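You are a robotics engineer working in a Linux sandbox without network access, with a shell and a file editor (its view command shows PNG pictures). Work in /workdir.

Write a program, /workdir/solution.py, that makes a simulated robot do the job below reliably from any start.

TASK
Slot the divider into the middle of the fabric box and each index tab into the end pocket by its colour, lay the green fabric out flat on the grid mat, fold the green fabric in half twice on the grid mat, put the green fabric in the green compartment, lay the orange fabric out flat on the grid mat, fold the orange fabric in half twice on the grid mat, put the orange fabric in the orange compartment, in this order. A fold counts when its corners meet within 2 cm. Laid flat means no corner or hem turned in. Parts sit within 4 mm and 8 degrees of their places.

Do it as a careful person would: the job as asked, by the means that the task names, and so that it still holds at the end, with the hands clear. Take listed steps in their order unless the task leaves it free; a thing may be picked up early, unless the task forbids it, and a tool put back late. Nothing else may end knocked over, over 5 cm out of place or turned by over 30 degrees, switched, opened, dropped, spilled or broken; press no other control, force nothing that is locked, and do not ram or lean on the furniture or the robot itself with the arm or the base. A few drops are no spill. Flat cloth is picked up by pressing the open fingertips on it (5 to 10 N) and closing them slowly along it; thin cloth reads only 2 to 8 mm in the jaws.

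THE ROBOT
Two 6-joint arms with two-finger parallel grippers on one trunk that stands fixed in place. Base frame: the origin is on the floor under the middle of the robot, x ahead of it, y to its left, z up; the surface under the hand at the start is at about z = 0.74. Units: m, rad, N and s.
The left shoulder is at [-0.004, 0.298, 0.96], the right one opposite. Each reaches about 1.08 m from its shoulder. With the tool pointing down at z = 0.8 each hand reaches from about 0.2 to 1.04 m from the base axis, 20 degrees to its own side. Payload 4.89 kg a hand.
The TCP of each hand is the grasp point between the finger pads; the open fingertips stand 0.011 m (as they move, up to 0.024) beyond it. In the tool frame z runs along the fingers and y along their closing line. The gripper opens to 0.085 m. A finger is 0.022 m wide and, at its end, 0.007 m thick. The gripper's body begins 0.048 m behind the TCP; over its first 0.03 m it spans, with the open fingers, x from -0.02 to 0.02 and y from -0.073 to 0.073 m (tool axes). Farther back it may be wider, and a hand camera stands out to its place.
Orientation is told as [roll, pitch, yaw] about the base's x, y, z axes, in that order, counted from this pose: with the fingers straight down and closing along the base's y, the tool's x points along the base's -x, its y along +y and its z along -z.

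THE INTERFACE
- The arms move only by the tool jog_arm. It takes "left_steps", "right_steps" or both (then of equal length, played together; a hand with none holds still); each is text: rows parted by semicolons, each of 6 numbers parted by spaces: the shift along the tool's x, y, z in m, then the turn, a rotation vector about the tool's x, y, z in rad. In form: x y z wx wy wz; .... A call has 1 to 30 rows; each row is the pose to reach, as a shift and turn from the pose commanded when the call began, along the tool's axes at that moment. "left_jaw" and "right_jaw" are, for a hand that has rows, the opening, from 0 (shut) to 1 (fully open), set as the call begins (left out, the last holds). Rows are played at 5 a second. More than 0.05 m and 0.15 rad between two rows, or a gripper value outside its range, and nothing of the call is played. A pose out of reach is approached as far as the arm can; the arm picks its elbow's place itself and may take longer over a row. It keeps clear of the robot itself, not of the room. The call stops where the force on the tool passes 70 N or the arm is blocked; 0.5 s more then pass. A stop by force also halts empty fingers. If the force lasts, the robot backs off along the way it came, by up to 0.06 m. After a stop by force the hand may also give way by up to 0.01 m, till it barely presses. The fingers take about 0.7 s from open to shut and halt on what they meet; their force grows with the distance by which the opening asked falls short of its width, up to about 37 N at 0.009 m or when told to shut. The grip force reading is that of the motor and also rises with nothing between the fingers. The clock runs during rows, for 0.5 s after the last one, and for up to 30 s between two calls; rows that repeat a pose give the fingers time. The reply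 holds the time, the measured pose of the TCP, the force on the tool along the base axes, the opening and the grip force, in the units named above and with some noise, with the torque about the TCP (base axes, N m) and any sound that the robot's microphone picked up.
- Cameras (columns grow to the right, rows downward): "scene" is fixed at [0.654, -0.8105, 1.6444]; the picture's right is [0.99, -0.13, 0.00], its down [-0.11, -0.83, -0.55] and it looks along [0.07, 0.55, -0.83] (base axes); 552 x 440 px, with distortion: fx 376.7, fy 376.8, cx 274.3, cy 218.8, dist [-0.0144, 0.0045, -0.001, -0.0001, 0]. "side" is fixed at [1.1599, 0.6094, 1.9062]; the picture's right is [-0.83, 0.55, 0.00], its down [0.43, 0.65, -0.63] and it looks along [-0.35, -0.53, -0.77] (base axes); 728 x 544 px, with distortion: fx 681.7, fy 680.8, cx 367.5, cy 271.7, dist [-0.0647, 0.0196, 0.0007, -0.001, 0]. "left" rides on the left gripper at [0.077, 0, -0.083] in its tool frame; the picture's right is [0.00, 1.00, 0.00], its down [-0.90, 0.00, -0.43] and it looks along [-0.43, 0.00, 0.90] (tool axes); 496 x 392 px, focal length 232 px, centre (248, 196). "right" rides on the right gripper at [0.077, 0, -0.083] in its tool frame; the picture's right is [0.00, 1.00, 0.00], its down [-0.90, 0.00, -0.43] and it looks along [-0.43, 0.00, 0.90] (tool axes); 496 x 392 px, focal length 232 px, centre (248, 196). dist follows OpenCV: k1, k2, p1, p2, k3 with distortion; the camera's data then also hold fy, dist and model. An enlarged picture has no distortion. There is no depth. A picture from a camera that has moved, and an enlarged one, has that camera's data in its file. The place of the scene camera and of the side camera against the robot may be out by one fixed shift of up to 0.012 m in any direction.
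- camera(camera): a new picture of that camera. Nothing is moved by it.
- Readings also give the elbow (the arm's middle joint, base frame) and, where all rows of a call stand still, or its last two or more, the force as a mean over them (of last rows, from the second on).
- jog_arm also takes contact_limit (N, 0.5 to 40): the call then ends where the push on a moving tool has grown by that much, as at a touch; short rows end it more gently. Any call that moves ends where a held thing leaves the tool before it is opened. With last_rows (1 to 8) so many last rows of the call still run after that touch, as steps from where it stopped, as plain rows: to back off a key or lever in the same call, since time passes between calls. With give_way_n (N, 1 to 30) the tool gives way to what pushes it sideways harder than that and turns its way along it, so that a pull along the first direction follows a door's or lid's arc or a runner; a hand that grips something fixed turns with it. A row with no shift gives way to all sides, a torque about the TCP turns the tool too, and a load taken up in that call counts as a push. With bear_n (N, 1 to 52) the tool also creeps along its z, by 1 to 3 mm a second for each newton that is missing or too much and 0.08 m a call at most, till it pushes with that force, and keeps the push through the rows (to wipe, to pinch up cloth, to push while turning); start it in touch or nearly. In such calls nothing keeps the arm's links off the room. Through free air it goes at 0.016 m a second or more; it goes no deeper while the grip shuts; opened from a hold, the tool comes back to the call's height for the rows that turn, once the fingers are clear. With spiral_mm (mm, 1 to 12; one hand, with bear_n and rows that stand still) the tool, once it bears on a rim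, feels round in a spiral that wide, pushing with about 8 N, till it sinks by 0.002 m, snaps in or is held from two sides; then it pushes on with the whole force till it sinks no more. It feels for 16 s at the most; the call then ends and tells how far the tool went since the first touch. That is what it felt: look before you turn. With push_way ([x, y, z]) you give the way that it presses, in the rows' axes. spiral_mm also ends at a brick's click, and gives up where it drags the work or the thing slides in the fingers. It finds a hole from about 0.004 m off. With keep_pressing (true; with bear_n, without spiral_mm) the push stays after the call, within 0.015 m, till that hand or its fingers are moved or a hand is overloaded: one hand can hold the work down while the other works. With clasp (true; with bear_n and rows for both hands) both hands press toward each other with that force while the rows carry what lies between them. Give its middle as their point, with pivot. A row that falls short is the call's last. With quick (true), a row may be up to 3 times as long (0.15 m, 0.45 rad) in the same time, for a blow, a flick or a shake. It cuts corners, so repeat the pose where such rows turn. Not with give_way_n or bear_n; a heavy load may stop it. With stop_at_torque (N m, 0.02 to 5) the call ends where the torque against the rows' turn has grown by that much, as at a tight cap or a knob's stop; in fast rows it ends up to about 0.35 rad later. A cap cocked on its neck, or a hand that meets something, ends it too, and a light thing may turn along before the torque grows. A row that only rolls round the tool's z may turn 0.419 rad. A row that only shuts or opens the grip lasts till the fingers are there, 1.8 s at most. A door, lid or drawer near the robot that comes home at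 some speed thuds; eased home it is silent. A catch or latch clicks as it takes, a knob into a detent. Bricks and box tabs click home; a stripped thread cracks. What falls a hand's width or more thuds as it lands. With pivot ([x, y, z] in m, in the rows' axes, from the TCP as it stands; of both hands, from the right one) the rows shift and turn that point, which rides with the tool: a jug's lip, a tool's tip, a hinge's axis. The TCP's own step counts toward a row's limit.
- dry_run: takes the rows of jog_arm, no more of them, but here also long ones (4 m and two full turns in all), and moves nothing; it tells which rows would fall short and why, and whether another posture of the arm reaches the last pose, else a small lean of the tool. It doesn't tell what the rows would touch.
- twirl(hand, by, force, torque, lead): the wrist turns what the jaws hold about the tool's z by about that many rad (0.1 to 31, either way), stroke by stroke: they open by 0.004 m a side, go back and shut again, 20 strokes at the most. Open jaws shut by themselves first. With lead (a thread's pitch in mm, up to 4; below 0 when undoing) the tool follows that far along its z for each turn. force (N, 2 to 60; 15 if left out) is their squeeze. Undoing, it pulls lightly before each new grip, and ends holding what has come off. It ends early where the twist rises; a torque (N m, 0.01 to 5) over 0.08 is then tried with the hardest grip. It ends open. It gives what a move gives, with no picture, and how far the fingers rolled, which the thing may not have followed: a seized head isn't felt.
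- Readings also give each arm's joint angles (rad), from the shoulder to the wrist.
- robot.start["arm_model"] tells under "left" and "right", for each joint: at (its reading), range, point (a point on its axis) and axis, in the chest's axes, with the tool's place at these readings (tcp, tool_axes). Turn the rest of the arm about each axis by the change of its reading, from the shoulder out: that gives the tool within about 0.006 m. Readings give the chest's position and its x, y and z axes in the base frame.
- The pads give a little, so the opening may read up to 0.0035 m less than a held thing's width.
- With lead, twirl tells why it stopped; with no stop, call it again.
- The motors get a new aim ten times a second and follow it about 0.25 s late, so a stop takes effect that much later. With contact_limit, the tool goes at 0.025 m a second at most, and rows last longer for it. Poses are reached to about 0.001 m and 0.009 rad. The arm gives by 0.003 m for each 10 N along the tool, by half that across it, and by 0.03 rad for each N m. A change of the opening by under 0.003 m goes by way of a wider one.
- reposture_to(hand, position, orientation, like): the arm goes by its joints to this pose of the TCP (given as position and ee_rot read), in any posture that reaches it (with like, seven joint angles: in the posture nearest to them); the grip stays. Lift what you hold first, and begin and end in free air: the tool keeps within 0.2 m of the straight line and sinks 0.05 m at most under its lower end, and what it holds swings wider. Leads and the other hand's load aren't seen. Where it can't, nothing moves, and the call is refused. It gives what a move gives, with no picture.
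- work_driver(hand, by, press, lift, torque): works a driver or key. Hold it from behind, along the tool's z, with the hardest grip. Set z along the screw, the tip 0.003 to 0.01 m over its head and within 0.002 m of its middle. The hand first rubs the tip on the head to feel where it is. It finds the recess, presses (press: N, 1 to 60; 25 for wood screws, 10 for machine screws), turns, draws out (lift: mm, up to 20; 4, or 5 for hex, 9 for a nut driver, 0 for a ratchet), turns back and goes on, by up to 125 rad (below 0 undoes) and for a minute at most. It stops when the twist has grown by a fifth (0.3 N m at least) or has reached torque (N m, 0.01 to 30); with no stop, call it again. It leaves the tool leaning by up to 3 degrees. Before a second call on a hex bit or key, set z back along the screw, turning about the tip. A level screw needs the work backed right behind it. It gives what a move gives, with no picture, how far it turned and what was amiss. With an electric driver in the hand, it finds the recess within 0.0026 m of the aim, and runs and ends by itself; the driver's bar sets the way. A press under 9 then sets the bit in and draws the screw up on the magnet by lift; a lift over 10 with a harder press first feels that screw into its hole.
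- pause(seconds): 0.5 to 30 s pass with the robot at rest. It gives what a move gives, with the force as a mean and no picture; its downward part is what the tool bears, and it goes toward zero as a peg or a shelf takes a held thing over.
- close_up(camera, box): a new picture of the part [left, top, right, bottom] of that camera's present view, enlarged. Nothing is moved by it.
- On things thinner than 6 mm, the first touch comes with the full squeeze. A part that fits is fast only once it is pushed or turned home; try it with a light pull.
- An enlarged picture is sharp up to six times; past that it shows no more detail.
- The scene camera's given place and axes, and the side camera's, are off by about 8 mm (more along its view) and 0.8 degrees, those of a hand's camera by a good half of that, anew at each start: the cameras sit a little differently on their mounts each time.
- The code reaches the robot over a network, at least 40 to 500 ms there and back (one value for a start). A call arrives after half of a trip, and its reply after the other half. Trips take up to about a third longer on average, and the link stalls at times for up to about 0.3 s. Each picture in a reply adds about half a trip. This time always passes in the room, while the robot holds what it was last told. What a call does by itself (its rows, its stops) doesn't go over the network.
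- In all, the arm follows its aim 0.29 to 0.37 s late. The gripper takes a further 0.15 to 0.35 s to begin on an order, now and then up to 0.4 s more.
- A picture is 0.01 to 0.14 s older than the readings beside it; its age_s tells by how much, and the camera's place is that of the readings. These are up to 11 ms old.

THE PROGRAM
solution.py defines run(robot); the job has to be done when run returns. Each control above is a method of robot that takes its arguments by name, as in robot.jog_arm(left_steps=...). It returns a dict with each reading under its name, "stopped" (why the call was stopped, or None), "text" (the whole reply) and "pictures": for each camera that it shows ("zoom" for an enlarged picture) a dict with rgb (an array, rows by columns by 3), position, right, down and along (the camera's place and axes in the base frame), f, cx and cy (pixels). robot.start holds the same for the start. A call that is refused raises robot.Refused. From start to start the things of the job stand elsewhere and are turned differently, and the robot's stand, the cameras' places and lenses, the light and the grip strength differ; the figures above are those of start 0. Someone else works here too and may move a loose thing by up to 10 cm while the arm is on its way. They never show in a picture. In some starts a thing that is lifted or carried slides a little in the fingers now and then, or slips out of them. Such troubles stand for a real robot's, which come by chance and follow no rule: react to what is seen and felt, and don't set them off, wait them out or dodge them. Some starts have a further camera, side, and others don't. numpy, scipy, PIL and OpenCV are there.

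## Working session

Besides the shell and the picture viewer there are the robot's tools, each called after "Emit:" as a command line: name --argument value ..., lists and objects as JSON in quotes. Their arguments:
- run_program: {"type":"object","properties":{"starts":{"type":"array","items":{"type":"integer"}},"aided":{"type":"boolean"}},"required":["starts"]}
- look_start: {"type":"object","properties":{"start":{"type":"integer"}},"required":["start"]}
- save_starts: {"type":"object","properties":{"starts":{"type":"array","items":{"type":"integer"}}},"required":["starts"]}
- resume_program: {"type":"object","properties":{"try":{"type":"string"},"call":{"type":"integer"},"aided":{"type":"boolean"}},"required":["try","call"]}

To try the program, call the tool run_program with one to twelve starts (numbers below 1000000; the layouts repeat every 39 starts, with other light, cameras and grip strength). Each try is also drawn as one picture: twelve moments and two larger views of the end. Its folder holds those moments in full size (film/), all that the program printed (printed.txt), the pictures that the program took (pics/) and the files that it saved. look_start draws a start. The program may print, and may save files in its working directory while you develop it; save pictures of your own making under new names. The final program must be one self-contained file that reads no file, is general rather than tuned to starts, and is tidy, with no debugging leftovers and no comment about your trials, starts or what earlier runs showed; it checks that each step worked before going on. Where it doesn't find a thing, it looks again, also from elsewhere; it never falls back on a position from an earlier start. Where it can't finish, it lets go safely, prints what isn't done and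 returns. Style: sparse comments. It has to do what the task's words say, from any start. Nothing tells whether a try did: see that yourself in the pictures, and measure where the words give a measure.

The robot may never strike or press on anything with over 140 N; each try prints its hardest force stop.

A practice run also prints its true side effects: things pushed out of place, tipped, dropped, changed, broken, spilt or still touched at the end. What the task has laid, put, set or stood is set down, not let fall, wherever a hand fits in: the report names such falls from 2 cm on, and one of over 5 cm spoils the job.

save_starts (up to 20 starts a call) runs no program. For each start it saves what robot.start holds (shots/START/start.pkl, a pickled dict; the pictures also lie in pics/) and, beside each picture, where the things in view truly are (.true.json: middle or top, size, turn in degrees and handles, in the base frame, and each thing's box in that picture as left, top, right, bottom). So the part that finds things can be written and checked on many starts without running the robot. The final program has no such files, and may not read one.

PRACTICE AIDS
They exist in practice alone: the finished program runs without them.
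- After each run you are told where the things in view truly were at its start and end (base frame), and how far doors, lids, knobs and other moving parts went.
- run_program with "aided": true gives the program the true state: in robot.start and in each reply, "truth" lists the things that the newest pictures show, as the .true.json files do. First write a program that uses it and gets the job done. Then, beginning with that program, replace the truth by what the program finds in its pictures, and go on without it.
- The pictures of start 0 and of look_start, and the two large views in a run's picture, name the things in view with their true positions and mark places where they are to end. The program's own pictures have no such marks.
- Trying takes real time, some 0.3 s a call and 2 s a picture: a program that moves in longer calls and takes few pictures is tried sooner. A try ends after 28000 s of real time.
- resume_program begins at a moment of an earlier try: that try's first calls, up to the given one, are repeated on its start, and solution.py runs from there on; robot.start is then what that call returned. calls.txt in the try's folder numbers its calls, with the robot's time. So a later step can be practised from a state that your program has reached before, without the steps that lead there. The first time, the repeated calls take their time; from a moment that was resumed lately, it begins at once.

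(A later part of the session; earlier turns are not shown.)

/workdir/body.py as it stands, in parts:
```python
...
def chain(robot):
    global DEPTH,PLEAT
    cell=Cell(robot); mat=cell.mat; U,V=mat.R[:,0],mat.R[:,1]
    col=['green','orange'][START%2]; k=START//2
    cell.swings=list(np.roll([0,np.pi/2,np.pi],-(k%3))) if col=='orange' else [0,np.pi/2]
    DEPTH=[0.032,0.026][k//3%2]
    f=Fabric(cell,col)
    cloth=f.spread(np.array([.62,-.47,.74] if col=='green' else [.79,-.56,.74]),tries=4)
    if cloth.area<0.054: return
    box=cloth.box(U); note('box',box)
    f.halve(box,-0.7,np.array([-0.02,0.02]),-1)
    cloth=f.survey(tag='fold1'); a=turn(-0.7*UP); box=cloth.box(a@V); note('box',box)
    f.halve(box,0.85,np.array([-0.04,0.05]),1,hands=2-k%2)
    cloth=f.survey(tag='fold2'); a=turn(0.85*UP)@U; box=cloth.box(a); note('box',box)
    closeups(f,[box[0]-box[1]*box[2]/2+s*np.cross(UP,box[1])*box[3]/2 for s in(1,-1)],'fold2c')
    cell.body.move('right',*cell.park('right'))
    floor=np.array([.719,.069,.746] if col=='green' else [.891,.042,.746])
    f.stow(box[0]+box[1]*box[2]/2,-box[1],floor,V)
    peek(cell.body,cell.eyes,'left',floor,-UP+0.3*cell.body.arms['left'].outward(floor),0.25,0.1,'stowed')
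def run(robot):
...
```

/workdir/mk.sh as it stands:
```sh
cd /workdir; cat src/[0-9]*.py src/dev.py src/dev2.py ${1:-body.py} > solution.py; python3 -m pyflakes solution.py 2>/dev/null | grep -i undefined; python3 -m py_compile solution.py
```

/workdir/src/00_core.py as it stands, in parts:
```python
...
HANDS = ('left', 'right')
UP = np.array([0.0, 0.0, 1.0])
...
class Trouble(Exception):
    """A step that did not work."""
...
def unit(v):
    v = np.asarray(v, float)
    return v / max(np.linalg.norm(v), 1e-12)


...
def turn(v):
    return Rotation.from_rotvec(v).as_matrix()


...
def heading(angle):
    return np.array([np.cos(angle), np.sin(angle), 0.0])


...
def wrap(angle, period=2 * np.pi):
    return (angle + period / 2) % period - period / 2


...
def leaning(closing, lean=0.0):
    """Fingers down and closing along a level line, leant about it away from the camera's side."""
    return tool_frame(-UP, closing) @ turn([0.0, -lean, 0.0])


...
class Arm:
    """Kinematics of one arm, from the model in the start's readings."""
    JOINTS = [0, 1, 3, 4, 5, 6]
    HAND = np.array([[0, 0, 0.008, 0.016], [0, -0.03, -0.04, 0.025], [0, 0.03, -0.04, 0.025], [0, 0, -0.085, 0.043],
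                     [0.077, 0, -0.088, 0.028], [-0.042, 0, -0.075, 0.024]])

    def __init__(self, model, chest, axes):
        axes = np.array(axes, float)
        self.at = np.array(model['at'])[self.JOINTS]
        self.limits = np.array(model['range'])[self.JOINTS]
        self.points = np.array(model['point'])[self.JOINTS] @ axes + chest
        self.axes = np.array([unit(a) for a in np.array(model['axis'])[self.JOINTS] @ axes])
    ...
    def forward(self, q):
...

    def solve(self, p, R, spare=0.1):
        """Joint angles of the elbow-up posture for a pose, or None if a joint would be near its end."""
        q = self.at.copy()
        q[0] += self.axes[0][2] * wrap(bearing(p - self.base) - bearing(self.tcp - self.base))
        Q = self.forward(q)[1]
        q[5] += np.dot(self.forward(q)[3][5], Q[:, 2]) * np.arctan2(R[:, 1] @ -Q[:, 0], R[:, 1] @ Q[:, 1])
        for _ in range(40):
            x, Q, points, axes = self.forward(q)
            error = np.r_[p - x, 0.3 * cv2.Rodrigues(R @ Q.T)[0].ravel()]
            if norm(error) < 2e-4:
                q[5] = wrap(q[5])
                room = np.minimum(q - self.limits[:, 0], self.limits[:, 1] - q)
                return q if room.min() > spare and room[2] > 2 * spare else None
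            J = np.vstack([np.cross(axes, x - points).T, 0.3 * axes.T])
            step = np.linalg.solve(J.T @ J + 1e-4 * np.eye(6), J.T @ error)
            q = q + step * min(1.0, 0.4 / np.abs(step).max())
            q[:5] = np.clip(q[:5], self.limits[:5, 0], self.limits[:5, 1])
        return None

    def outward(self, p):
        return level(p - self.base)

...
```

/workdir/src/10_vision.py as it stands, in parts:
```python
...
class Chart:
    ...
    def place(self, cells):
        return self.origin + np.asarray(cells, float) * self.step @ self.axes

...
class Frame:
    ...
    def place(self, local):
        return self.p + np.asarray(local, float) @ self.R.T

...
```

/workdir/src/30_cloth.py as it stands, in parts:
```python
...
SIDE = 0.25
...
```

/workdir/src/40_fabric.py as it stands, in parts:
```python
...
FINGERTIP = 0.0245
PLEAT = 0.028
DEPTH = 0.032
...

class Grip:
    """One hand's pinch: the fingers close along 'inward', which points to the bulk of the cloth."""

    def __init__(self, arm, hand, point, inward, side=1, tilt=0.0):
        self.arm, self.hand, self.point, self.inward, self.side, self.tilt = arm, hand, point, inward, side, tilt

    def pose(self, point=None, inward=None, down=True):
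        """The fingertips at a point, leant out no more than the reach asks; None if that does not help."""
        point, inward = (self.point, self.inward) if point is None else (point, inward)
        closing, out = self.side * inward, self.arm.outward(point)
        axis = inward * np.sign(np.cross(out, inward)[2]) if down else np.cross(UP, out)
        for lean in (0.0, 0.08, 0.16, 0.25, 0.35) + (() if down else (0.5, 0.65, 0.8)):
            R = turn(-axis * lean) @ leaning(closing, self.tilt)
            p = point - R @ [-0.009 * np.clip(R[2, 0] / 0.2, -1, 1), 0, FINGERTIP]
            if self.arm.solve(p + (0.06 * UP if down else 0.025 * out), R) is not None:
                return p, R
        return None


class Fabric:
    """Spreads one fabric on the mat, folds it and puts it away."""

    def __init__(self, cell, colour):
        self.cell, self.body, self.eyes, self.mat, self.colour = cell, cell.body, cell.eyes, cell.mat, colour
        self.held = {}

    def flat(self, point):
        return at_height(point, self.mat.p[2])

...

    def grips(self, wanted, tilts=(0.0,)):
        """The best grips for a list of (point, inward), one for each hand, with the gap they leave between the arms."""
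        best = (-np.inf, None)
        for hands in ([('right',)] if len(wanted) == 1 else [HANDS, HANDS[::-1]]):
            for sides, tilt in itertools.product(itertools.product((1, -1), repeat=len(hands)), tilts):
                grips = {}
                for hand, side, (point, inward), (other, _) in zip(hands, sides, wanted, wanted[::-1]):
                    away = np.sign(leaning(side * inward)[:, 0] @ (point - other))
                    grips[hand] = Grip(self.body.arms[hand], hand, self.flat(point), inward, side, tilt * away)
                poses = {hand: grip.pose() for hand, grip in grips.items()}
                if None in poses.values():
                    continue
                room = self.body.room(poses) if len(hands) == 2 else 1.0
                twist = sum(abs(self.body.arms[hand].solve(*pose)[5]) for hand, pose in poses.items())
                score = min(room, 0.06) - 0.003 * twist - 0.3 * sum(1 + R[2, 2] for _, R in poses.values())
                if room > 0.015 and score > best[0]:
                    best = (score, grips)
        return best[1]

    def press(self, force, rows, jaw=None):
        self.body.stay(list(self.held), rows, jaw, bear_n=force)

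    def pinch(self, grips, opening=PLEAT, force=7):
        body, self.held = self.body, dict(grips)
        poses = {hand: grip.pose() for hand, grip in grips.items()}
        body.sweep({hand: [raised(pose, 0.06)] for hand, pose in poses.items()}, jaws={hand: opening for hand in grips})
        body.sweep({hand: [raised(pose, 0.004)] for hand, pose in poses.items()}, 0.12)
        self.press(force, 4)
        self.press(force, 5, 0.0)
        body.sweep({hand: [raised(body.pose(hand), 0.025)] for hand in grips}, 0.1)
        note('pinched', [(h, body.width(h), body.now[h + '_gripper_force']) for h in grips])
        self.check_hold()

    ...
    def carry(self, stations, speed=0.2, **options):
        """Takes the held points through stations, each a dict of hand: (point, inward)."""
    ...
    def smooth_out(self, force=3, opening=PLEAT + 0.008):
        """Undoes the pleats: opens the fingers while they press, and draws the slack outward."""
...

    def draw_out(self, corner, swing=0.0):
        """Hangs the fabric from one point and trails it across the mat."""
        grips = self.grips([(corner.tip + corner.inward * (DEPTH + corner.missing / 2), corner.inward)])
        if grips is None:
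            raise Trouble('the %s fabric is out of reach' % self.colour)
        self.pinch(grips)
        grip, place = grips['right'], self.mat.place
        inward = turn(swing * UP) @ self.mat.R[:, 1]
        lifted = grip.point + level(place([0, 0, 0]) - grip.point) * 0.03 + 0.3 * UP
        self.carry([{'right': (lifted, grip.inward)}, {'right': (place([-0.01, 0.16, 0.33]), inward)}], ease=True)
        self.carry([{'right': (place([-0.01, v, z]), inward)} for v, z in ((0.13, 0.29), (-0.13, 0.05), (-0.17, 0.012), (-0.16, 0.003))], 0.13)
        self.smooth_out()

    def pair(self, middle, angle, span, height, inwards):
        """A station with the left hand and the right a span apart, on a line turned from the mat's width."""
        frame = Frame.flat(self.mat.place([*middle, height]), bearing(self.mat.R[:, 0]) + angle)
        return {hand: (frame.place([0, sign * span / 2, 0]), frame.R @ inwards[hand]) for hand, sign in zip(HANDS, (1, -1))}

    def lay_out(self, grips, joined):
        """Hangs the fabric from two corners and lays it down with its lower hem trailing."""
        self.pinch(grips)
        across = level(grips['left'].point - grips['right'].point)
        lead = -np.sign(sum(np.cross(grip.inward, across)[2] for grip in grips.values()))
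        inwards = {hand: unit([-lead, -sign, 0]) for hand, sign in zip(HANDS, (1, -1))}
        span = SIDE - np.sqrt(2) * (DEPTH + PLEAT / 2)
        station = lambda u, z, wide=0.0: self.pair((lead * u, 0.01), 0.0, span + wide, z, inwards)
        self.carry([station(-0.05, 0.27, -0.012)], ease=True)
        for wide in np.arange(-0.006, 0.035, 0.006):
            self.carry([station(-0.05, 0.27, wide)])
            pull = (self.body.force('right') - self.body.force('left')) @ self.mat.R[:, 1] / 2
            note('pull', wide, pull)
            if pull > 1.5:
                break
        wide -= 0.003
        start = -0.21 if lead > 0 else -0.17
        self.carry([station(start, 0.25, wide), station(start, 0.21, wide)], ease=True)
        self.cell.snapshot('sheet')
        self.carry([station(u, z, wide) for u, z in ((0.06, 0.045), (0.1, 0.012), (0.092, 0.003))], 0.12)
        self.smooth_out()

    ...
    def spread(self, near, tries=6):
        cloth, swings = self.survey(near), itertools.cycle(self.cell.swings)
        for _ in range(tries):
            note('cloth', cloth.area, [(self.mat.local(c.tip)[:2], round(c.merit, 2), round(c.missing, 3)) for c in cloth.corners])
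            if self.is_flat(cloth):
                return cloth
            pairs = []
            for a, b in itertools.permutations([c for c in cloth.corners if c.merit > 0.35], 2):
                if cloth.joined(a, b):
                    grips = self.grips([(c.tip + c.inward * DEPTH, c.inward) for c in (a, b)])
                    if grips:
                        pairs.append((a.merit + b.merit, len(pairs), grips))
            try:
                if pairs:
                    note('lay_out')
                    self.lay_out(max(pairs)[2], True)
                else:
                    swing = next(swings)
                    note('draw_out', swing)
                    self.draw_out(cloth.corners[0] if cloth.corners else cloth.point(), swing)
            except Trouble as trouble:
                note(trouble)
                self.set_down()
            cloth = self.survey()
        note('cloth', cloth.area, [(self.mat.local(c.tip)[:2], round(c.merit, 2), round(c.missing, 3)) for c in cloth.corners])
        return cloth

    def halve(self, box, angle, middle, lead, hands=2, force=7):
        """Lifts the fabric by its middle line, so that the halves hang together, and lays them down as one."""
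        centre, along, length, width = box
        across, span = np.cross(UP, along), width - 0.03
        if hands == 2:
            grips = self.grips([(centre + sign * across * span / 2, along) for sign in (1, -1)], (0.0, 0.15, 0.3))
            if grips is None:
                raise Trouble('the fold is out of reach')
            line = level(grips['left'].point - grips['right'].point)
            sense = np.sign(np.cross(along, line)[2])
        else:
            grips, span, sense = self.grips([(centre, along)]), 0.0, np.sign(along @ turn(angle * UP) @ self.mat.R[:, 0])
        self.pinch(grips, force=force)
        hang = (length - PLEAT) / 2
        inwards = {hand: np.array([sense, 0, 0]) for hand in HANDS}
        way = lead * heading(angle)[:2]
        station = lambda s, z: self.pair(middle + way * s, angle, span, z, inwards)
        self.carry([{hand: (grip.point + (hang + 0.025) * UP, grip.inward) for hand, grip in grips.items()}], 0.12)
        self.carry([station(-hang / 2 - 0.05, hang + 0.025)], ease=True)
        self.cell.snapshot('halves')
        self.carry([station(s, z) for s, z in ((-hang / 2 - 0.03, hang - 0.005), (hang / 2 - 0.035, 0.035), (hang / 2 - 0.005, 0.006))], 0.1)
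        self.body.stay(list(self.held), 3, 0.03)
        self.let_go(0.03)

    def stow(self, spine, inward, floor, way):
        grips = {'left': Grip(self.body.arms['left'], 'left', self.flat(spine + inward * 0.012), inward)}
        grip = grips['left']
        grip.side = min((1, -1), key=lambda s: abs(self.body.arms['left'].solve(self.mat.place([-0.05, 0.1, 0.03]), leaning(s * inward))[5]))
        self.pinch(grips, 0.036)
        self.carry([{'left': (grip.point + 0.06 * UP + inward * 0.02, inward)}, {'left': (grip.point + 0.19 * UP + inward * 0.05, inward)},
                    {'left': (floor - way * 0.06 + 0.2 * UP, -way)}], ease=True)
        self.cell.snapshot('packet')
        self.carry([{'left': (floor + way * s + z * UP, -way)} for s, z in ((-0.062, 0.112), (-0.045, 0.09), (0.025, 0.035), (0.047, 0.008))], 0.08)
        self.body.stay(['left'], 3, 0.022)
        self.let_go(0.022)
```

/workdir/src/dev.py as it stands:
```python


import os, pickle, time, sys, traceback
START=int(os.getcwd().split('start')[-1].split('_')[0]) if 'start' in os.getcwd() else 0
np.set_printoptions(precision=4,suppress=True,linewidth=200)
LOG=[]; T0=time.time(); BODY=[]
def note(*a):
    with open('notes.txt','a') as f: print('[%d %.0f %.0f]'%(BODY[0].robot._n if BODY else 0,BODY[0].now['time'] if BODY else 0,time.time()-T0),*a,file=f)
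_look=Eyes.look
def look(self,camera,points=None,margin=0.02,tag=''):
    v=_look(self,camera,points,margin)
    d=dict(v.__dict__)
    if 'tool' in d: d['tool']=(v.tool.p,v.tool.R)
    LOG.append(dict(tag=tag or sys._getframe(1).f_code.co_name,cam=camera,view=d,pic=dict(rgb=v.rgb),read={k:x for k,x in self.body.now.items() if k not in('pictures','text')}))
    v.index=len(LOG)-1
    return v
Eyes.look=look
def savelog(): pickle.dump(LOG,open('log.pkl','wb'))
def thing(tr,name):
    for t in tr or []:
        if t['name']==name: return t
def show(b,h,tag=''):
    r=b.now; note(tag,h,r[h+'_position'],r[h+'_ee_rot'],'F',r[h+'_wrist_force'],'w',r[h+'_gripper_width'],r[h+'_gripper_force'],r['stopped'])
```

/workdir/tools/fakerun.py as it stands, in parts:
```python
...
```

```bash
cd /workdir && python3 - <<'E'
s=open('src/00_core.py').read()
s=s.replace("def solve(self, p, R, spare=0.1):","def solve(self, p, R, spare=0.1, any_roll=False):")
s=s.replace("return q if room.min() > spare and room[2] > 2 * spare else None","return q if room[:5 if any_roll else 6].min() > spare and room[2] > 2 * spare else None")
s=s.replace("[0, -0.03, -0.04, 0.025], [0, 0.03, -0.04, 0.025]","[0, -0.032, -0.04, 0.022], [0, 0.032, -0.04, 0.022]")
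open('src/00_core.py','w').write(s)
s=open('src/40_fabric.py').read()
i=s.index('class Grip:'); j=s.index('class Fabric:')
s=s[:i]+'''class Grip:
    """One hand's pinch: the fingers close along 'inward', which points to the bulk of the cloth."""

    def __init__(self, arm, point, inward, side, tilt=0.0):
        self.arm, self.point, self.inward, self.side, self.tilt = arm, point, inward, side, tilt
        self.roll = 0.0

    def start(self):
        self.roll = 0.0
        return self.pose(self.point, self.inward)

    def pose(self, point, inward, down=True):
        """The fingertips at a point, leant out no more than the reach asks; None if that does not help."""
        out = self.arm.outward(point)
        axis = inward * np.sign(np.cross(out, inward)[2]) if down else np.cross(UP, out)
        for lean in (0.0, 0.08, 0.16, 0.25, 0.35) + (() if down else (0.5, 0.65, 0.8)):
            R = turn(-axis * lean) @ leaning(self.side * inward, self.tilt)
            p = point - R @ [-0.009 * np.clip(R[2, 0] / 0.2, -1, 1), 0, FINGERTIP]
            q = self.arm.solve(p + (0.06 * UP if down else 0.025 * out), R, any_roll=True)
            if q is not None:
                self.roll += wrap(q[5] - self.roll)
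                return p, turn(self.arm.forward(q)[3][5] * (np.clip(self.roll, -2.85, 2.85) - self.roll)) @ R
        return None


'''+s[j:]
i=s.index('    def grips('); j=s.index('    def press(')
s=s[:i]+'''    def choose(self, wanted, finish, hands=(HANDS, HANDS[::-1]), tilts=(0.0,)):
        """The best grips for a list of (point, inward), judged there and at the station that finish(grips) gives."""
        best = (-np.inf, None)
        for hands, tilt, sides in itertools.product(hands, tilts, itertools.product((1, -1), repeat=len(wanted))):
            grips = {}
            for hand, side, (point, inward), (other, _) in zip(hands, sides, wanted, wanted[::-1]):
                away = np.sign(leaning(side * inward)[:, 0] @ (point - other))
                grips[hand] = Grip(self.body.arms[hand], self.flat(point), inward, side, tilt * away)
            score = 0.0
            for station in (None, finish(grips)):
                poses = {hand: grip.pose(*station[hand]) if station else grip.start() for hand, grip in grips.items()}
                room = -1.0 if None in poses.values() else self.body.room(poses) if len(poses) == 2 else 1.0
                if room < 0.015:
                    break
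                score += min(room, 0.06) - 0.3 * sum(1 + R[2, 2] for _, R in poses.values())
                score -= sum(0.003 * abs(grip.roll) + 0.2 * max(abs(grip.roll) - 2.7, 0) for grip in grips.values())
            else:
                best = max(best, (score, grips), key=lambda option: option[0])
        return best[1]

'''+s[j:]
s=s.replace("""        body, self.held = self.body, dict(grips)
        poses = {hand: grip.pose() for hand, grip in grips.items()}
""","""        if grips is None:
            raise Trouble('the %s fabric is out of reach' % self.colour)
        body, self.held = self.body, dict(grips)
        poses = {hand: grip.start() for hand, grip in grips.items()}
""")
i=s.index('    def draw_out('); j=s.index('    def pair(')
s=s[:i]+'''    def draw_out(self, corner, swing=0.0):
        """Hangs the fabric from one point and trails it across the mat."""
        station = lambda v, z: {'right': (self.mat.place([-0.01, v, z]), turn(swing * UP) @ self.mat.R[:, 1])}
        point = corner.tip + corner.inward * (DEPTH + corner.missing / 2)
        self.pinch(self.choose([(point, corner.inward)], lambda _: station(-0.16, 0.0), [('right',)]))
        self.carry([{'right': (self.flat(point) + 0.3 * UP, corner.inward)}, station(0.16, 0.33)], ease=True)
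        self.carry([station(0.13, 0.29), station(-0.13, 0.05), station(-0.17, 0.012), station(-0.16, 0.003)], 0.13)
        self.smooth_out()

'''+s[j:]
i=s.index('    def lay_out('); j=s.index('        self.carry([station(-0.05, 0.27, -0.012)]')
s=s[:i]+'''    @staticmethod
    def lead(grips):
        """1 if the held edge of the cloth is the far one once the left hand is on the left, else -1."""
        across = grips['left'].point - grips['right'].point
        return -np.sign(sum(np.cross(grip.inward, across)[2] for grip in grips.values()))

    def sheet(self, grips, ahead, height, wide=0.0):
        lead, span = self.lead(grips), SIDE - np.sqrt(2) * (DEPTH + PLEAT / 2)
        inwards = {hand: unit([-lead, -sign, 0]) for hand, sign in zip(HANDS, (1, -1))}
        return self.pair((lead * ahead - 0.01, 0.01), 0.0, span + wide, height, inwards)

    def lay_out(self, grips):
        """Hangs the fabric from two corners and lays it down with its lower hem trailing."""
        self.pinch(grips)
        lead, station = self.lead(grips), lambda *where: self.sheet(grips, *where)
'''+s[j:]
s=s.replace("start = -0.21 if lead > 0 else -0.17","start = -0.2 if lead > 0 else -0.17")
s=s.replace("grips = self.grips([(c.tip + c.inward * DEPTH, c.inward) for c in (a, b)])","grips = self.choose([(c.tip + c.inward * DEPTH, c.inward) for c in (a, b)], lambda g: self.sheet(g, 0.1, 0.0))")
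s=s.replace("self.lay_out(max(pairs)[2], True)","self.lay_out(max(pairs)[2])")
i=s.index('        centre, along, length, width = box'); j=s.index("        self.carry([{hand: (grip.point + (hang + 0.025)")
s=s[:i]+'''        centre, along, length, width = box
        span, hang = (width - 0.03) * (hands - 1), (length - PLEAT) / 2
        sense = np.sign(along @ turn(angle * UP) @ self.mat.R[:, 0])
        inwards = {hand: np.array([sense, 0, 0]) for hand in HANDS}
        station = lambda s, z: self.pair(middle + lead * heading(angle)[:2] * s, angle, span, z, inwards)
        wanted = [(centre + sign * sense * np.cross(UP, along) * span / 2, along) for sign in (1, -1)][:hands]
        grips = self.choose(wanted, lambda _: station(hang / 2, 0.0), [HANDS[-hands:]], (0.0, 0.38) if span < 0.15 and hands == 2 else (0.0,))
        self.pinch(grips, force=force)
'''+s[j:]
i=s.index("        grips = {'left': Grip("); j=s.index("        self.carry([{'left': (grip.point + 0.06")
s=s[:i]+'''        self.pinch(self.choose([(spine + inward * 0.012, inward)], lambda _: {'left': (floor, -way)}, [('left',)]), 0.036)
        grip = self.held['left']
'''+s[j:]
open('src/40_fabric.py','w').write(s)
E
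sed -i "s/f.halve(box,0.85,np.array(\[-0.04,0.05\]),1,hands=2-k%2)/f.halve(box,0.85,np.array([-0.06,0.04]),1,hands=2-k%2)/; s/-UP+0.3\*cell.body.arms\['left'\].outward(floor),0.25/-UP+0.6*cell.body.arms['left'].outward(floor),0.3/" body.py
sh mk.sh; python3 tools/fakerun.py 0 3 2>&1 | cut -c1-150| tail -70
```

```text
[8 14 1] cloth 0.010046 [(array([ 0.0077, -0.2455]), np.float64(0.95), 0.0), (array([-0.0466, -0.3285]), np.float64(0.95), np.float64(0.0)), (array([-
[8 14 3] draw_out 0
[21 44 4] cloth 0.051266 [(array([ 0.001 , -0.1951]), np.float64(0.94), np.float64(0.001)), (array([ 0.1746, -0.0211]), np.float64(0.93), np.float64(0
[21 44 5] lay_out
[43 79 7] cloth 0.062005 [(array([-0.1232, -0.1243]), np.float64(0.96), np.float64(0.0)), (array([0.125 , 0.1237]), np.float64(0.94), np.float64(0.002
[43 79 7] box (array([ 0.725, -0.226,  0.742]), array([ 0.9878, -0.1556,  0.    ]), 0.2480050182568366, 0.2480637881510727)
[56 104 9] box (array([ 0.7084, -0.2032,  0.742 ]), array([ 0.7567,  0.6538, -0.    ]), 0.24931716156182934, 0.12692874270643498)
[69 129 10] box (array([ 0.6934, -0.1706,  0.742 ]), array([ 0.7717,  0.636 , -0.    ]), 0.12695245137974598, 0.12580335761443054)

[8 15 1] cloth 0.009734999999999999 [(array([ 0.0691, -0.3895]), np.float64(0.92), 0.0), (array([ 0.1577, -0.3651]), np.float64(0.91), 0.0), (array([ 
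[8 15 3] draw_out 1.5707963267948966
[22 45 4] cloth 0.050853999999999996 [(array([-0.1755, -0.0203]), np.float64(0.96), np.float64(0.0)), (array([-0.0019,  0.1547]), np.float64(0.95), np
[22 45 5] lay_out
[44 82 7] cloth 0.061919999999999996 [(array([ 0.1234, -0.124 ]), np.float64(0.94), np.float64(0.0)), (array([-0.1233, -0.1243]), np.float64(0.94), np
[44 82 7] box (array([ 0.7248, -0.2261,  0.742 ]), array([ 0.988 , -0.1542,  0.    ]), 0.2479202459771703, 0.24774941626552344)
[57 106 9] box (array([ 0.7083, -0.2033,  0.742 ]), array([ 0.755 ,  0.6557, -0.    ]), 0.2483447775196936, 0.12486926060845999)
[70 126 10] box (array([ 0.6932, -0.1707,  0.742 ]), array([ 0.7694,  0.6388, -0.    ]), 0.12486371280511986, 0.12465569983426414)
```

```bash
cd /workdir && ls && cat mk.sh && wc -l src/*.py body.py && cat src/00_core.py
```

```text
__pycache__
base.py
body.py
mk.sh
old_chain.py
pics
runs
shots
solution.py
src
start0
tools
view
cd /workdir; cat src/[0-9]*.py src/dev.py src/dev2.py ${1:-body.py} > solution.py; python3 -m pyflakes solution.py 2>/dev/null | grep -i undefined; python3 -m py_compile solution.py
  226 src/00_core.py
  274 src/10_vision.py
  136 src/30_cloth.py
  235 src/40_fabric.py
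   23 src/dev.py
  121 src/dev2.py
   33 body.py
 1048 total
"""Fits the divider and index tabs into the fabric box, then spreads, folds and stows both fabrics."""
import itertools

import cv2
import numpy as np
from scipy import ndimage
from scipy.optimize import least_squares
from scipy.spatial.transform import Rotation

HANDS = ('left', 'right')
UP = np.array([0.0, 0.0, 1.0])
TOOL_DOWN = np.diag([-1.0, 1.0, -1.0])
FULL_OPEN = 0.085


class Trouble(Exception):
    """A step that did not work."""


# ---------------------------------------------------------------- geometry

def unit(v):
    v = np.asarray(v, float)
    return v / max(np.linalg.norm(v), 1e-12)


def norm(v):
    return float(np.linalg.norm(v))


def turn(v):
    return Rotation.from_rotvec(v).as_matrix()


def rotvec(R):
    return Rotation.from_matrix(R).as_rotvec()


def heading(angle):
    return np.array([np.cos(angle), np.sin(angle), 0.0])


def bearing(v):
    return float(np.arctan2(v[1], v[0]))


def wrap(angle, period=2 * np.pi):
    return (angle + period / 2) % period - period / 2


def at_height(p, z):
    return np.array([p[0], p[1], z])


def level(v):
    return unit(at_height(v, 0.0))


def tool_frame(fingers, closing):
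    z = unit(fingers)
    y = unit(np.asarray(closing, float) - z * np.dot(closing, z))
    return np.column_stack([np.cross(y, z), y, z])


def leaning(closing, lean=0.0):
    """Fingers down and closing along a level line, leant about it away from the camera's side."""
    return tool_frame(-UP, closing) @ turn([0.0, -lean, 0.0])


def flipped(R):
    return R @ np.diag([-1.0, -1.0, 1.0])


def eased(n):
    s = np.arange(1, n + 1) / n
    return s * s * (3 - 2 * s)


class Arm:
    """Kinematics of one arm, from the model in the start's readings."""
    JOINTS = [0, 1, 3, 4, 5, 6]
    HAND = np.array([[0, 0, 0.008, 0.016], [0, -0.032, -0.04, 0.022], [0, 0.032, -0.04, 0.022], [0, 0, -0.085, 0.043],
                     [0.077, 0, -0.088, 0.028], [-0.042, 0, -0.075, 0.024]])

    def __init__(self, model, chest, axes):
        axes = np.array(axes, float)
        self.at = np.array(model['at'])[self.JOINTS]
        self.limits = np.array(model['range'])[self.JOINTS]
        self.points = np.array(model['point'])[self.JOINTS] @ axes + chest
        self.axes = np.array([unit(a) for a in np.array(model['axis'])[self.JOINTS] @ axes])
        self.tcp = np.array(model['tcp']) @ axes + chest
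        self.R = (np.array(model['tool_axes']) @ axes).T
        self.base = self.points[0]

    def forward(self, q):
        R, t, points, axes = np.eye(3), np.zeros(3), [], []
        for point, axis, change in zip(self.points, self.axes, q - self.at):
            points.append(R @ point + t)
            axes.append(R @ axis)
            Q = cv2.Rodrigues(axes[-1] * change)[0]
            R, t = Q @ R, Q @ (t - points[-1]) + points[-1]
        return R @ self.tcp + t, R @ self.R, np.array(points), np.array(axes)

    def solve(self, p, R, spare=0.1, any_roll=False):
        """Joint angles of the elbow-up posture for a pose, or None if a joint would be near its end."""
        q = self.at.copy()
        q[0] += self.axes[0][2] * wrap(bearing(p - self.base) - bearing(self.tcp - self.base))
        Q = self.forward(q)[1]
        q[5] += np.dot(self.forward(q)[3][5], Q[:, 2]) * np.arctan2(R[:, 1] @ -Q[:, 0], R[:, 1] @ Q[:, 1])
        for _ in range(40):
            x, Q, points, axes = self.forward(q)
            error = np.r_[p - x, 0.3 * cv2.Rodrigues(R @ Q.T)[0].ravel()]
            if norm(error) < 2e-4:
                q[5] = wrap(q[5])
                room = np.minimum(q - self.limits[:, 0], self.limits[:, 1] - q)
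                return q if room[:5 if any_roll else 6].min() > spare and room[2] > 2 * spare else None
            J = np.vstack([np.cross(axes, x - points).T, 0.3 * axes.T])
            step = np.linalg.solve(J.T @ J + 1e-4 * np.eye(6), J.T @ error)
            q = q + step * min(1.0, 0.4 / np.abs(step).max())
            q[:5] = np.clip(q[:5], self.limits[:5, 0], self.limits[:5, 1])
        return None

    def outward(self, p):
        return level(p - self.base)

    def balls(self, p, R):
        """The forearm, wrist and hand at a pose as rows of centre and radius; None if out of reach."""
        q = self.solve(p, R)
        if q is None:
            return None
        joints = np.vstack([self.forward(q)[2][2:], p - 0.13 * R[:, 2]])
        links = np.vstack([np.linspace(a, b, 2 + int(norm(b - a) / 0.04)) for a, b in zip(joints, joints[1:])])
        return np.vstack([np.column_stack([links, np.full(len(links), 0.052)]),
                          np.column_stack([p + self.HAND[:, :3] @ R.T, self.HAND[:, 3]])])


# ---------------------------------------------------------------- motion

class Body:
    """The robot's readings and moves, in the base frame."""

    def __init__(self, robot):
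        self.robot = robot
        self.now = start = robot.start
        self.arms = {h: Arm(start['arm_model'][h], start['chest position'], start['chest axes']) for h in HANDS}

    def pose(self, hand):
        R = Rotation.from_euler('xyz', self.now[hand + '_ee_rot']).as_matrix() @ TOOL_DOWN
        return np.array(self.now[hand + '_position']), R

    def joints(self, hand):
        return np.array(self.now[hand + '_joint angles'])[Arm.JOINTS]

    def width(self, hand):
        return self.now[hand + '_gripper_width']

    def force(self, hand):
        return np.array(self.now[hand + '_wrist_force'])

    def wait(self, seconds):
        self.now = self.robot.pause(seconds=seconds)

    def play(self, paths, jaws=None, **options):
        """Plays a list of poses for each hand; returns why it was stopped, if it was."""
        length = max(len(path) for path in paths.values())
        for first in range(0, length, 30):
            for hand, path in paths.items():
                p0, R0 = self.pose(hand)
                part = [path[min(i, len(path) - 1)] for i in range(first, min(first + 30, length))]
                rows = [np.r_[R0.T @ (p - p0), rotvec(R0.T @ R)] for p, R in part]
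                options[hand + '_steps'] = ';'.join(' '.join('%.5f' % v for v in row) for row in rows)
                if jaws and hand in jaws:
                    options[hand + '_jaw'] = float(np.clip(jaws[hand] / FULL_OPEN, 0, 1))
            self.now = self.robot.jog_arm(**options)
            if self.now['stopped']:
                return self.now['stopped']
        return None

    def leg(self, hand, start, goal):
        """A straight line between poses, as a function of 0..1; a large turn goes the wrist's way."""
        (p0, R0), (p, R), arm = start, goal, self.arms[hand]
        w = rotvec(R0.T @ R)
        first, last = (arm.solve(p0, R0, spare=-0.1), arm.solve(p, R)) if norm(w) > 0.5 else (None, None)
        if first is None or last is None:
            return lambda s: (p0 + s * (p - p0), R0 @ turn(s * w))
        return lambda s: (p0 + s * (p - p0), arm.forward(first + s * (last - first))[1])

    def sweep(self, routes, speed=0.22, jaws=None, ease=False, **options):
        """Takes each hand through its list of poses, in step with the other."""
        legs, lengths = [], []
        here = {hand: self.pose(hand) for hand in routes}
        for i in range(max(len(route) for route in routes.values())):
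            goals = {hand: route[min(i, len(route) - 1)] for hand, route in routes.items()}
            legs.append({hand: self.leg(hand, here[hand], goals[hand]) for hand in routes})
            here, rows = goals, 0.01
            for leg in legs[-1].values():
                poses = [leg(s) for s in np.linspace(0, 1, 7)]
                for (p, R), (q, Q) in zip(poses, poses[1:]):
                    rows = max(rows, 6 * norm(q - p) / (0.2 * speed), 6 * norm(rotvec(R.T @ Q)) / 0.135)
            lengths.append(rows if ease else np.ceil(rows))
        ends = np.r_[0, np.cumsum(lengths)]
        times = ends[-1] * eased(int(np.ceil(1.5 * ends[-1]))) if ease else np.arange(1, ends[-1] + 1)
        index = np.clip(np.searchsorted(ends, times) - 1, 0, len(legs) - 1)
        paths = {hand: [legs[i][hand]((t - ends[i]) / lengths[i]) for i, t in zip(index, times)] for hand in routes}
        return self.play(paths, jaws, **options)

    def move(self, hand, p, R=None, speed=0.22, jaw=None, **options):
        goal = np.asarray(p, float), self.pose(hand)[1] if R is None else R
        return self.sweep({hand: [goal]}, speed, None if jaw is None else {hand: jaw}, **options)

    def stay(self, hands, rows=3, jaw=None, **options):
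        jaws = None if jaw is None else {h: jaw for h in hands}
        return self.play({h: [self.pose(h)] * rows for h in hands}, jaws, **options)

    def nearest_flip(self, hand, p, R):
        """Of the two equal grips, the one in reach that needs the least turning of the wrist."""
        options = [(Q, self.arms[hand].solve(p, Q)) for Q in (R, flipped(R))]
        options = [(abs(q[5] - self.joints(hand)[5]) + abs(q[5]), i, Q) for i, (Q, q) in enumerate(options) if q is not None]
        return min(options)[2] if options else None

    def room(self, poses):
        """The gap between the arms with both hands at these poses; negative if one is out of reach."""
        left, right = (self.arms[hand].balls(*poses[hand]) for hand in HANDS)
        if left is None or right is None:
            return -1.0
        return float((np.linalg.norm(left[:, None, :3] - right[:, :3], axis=2) - left[:, 3:] - right[:, 3]).min())
```

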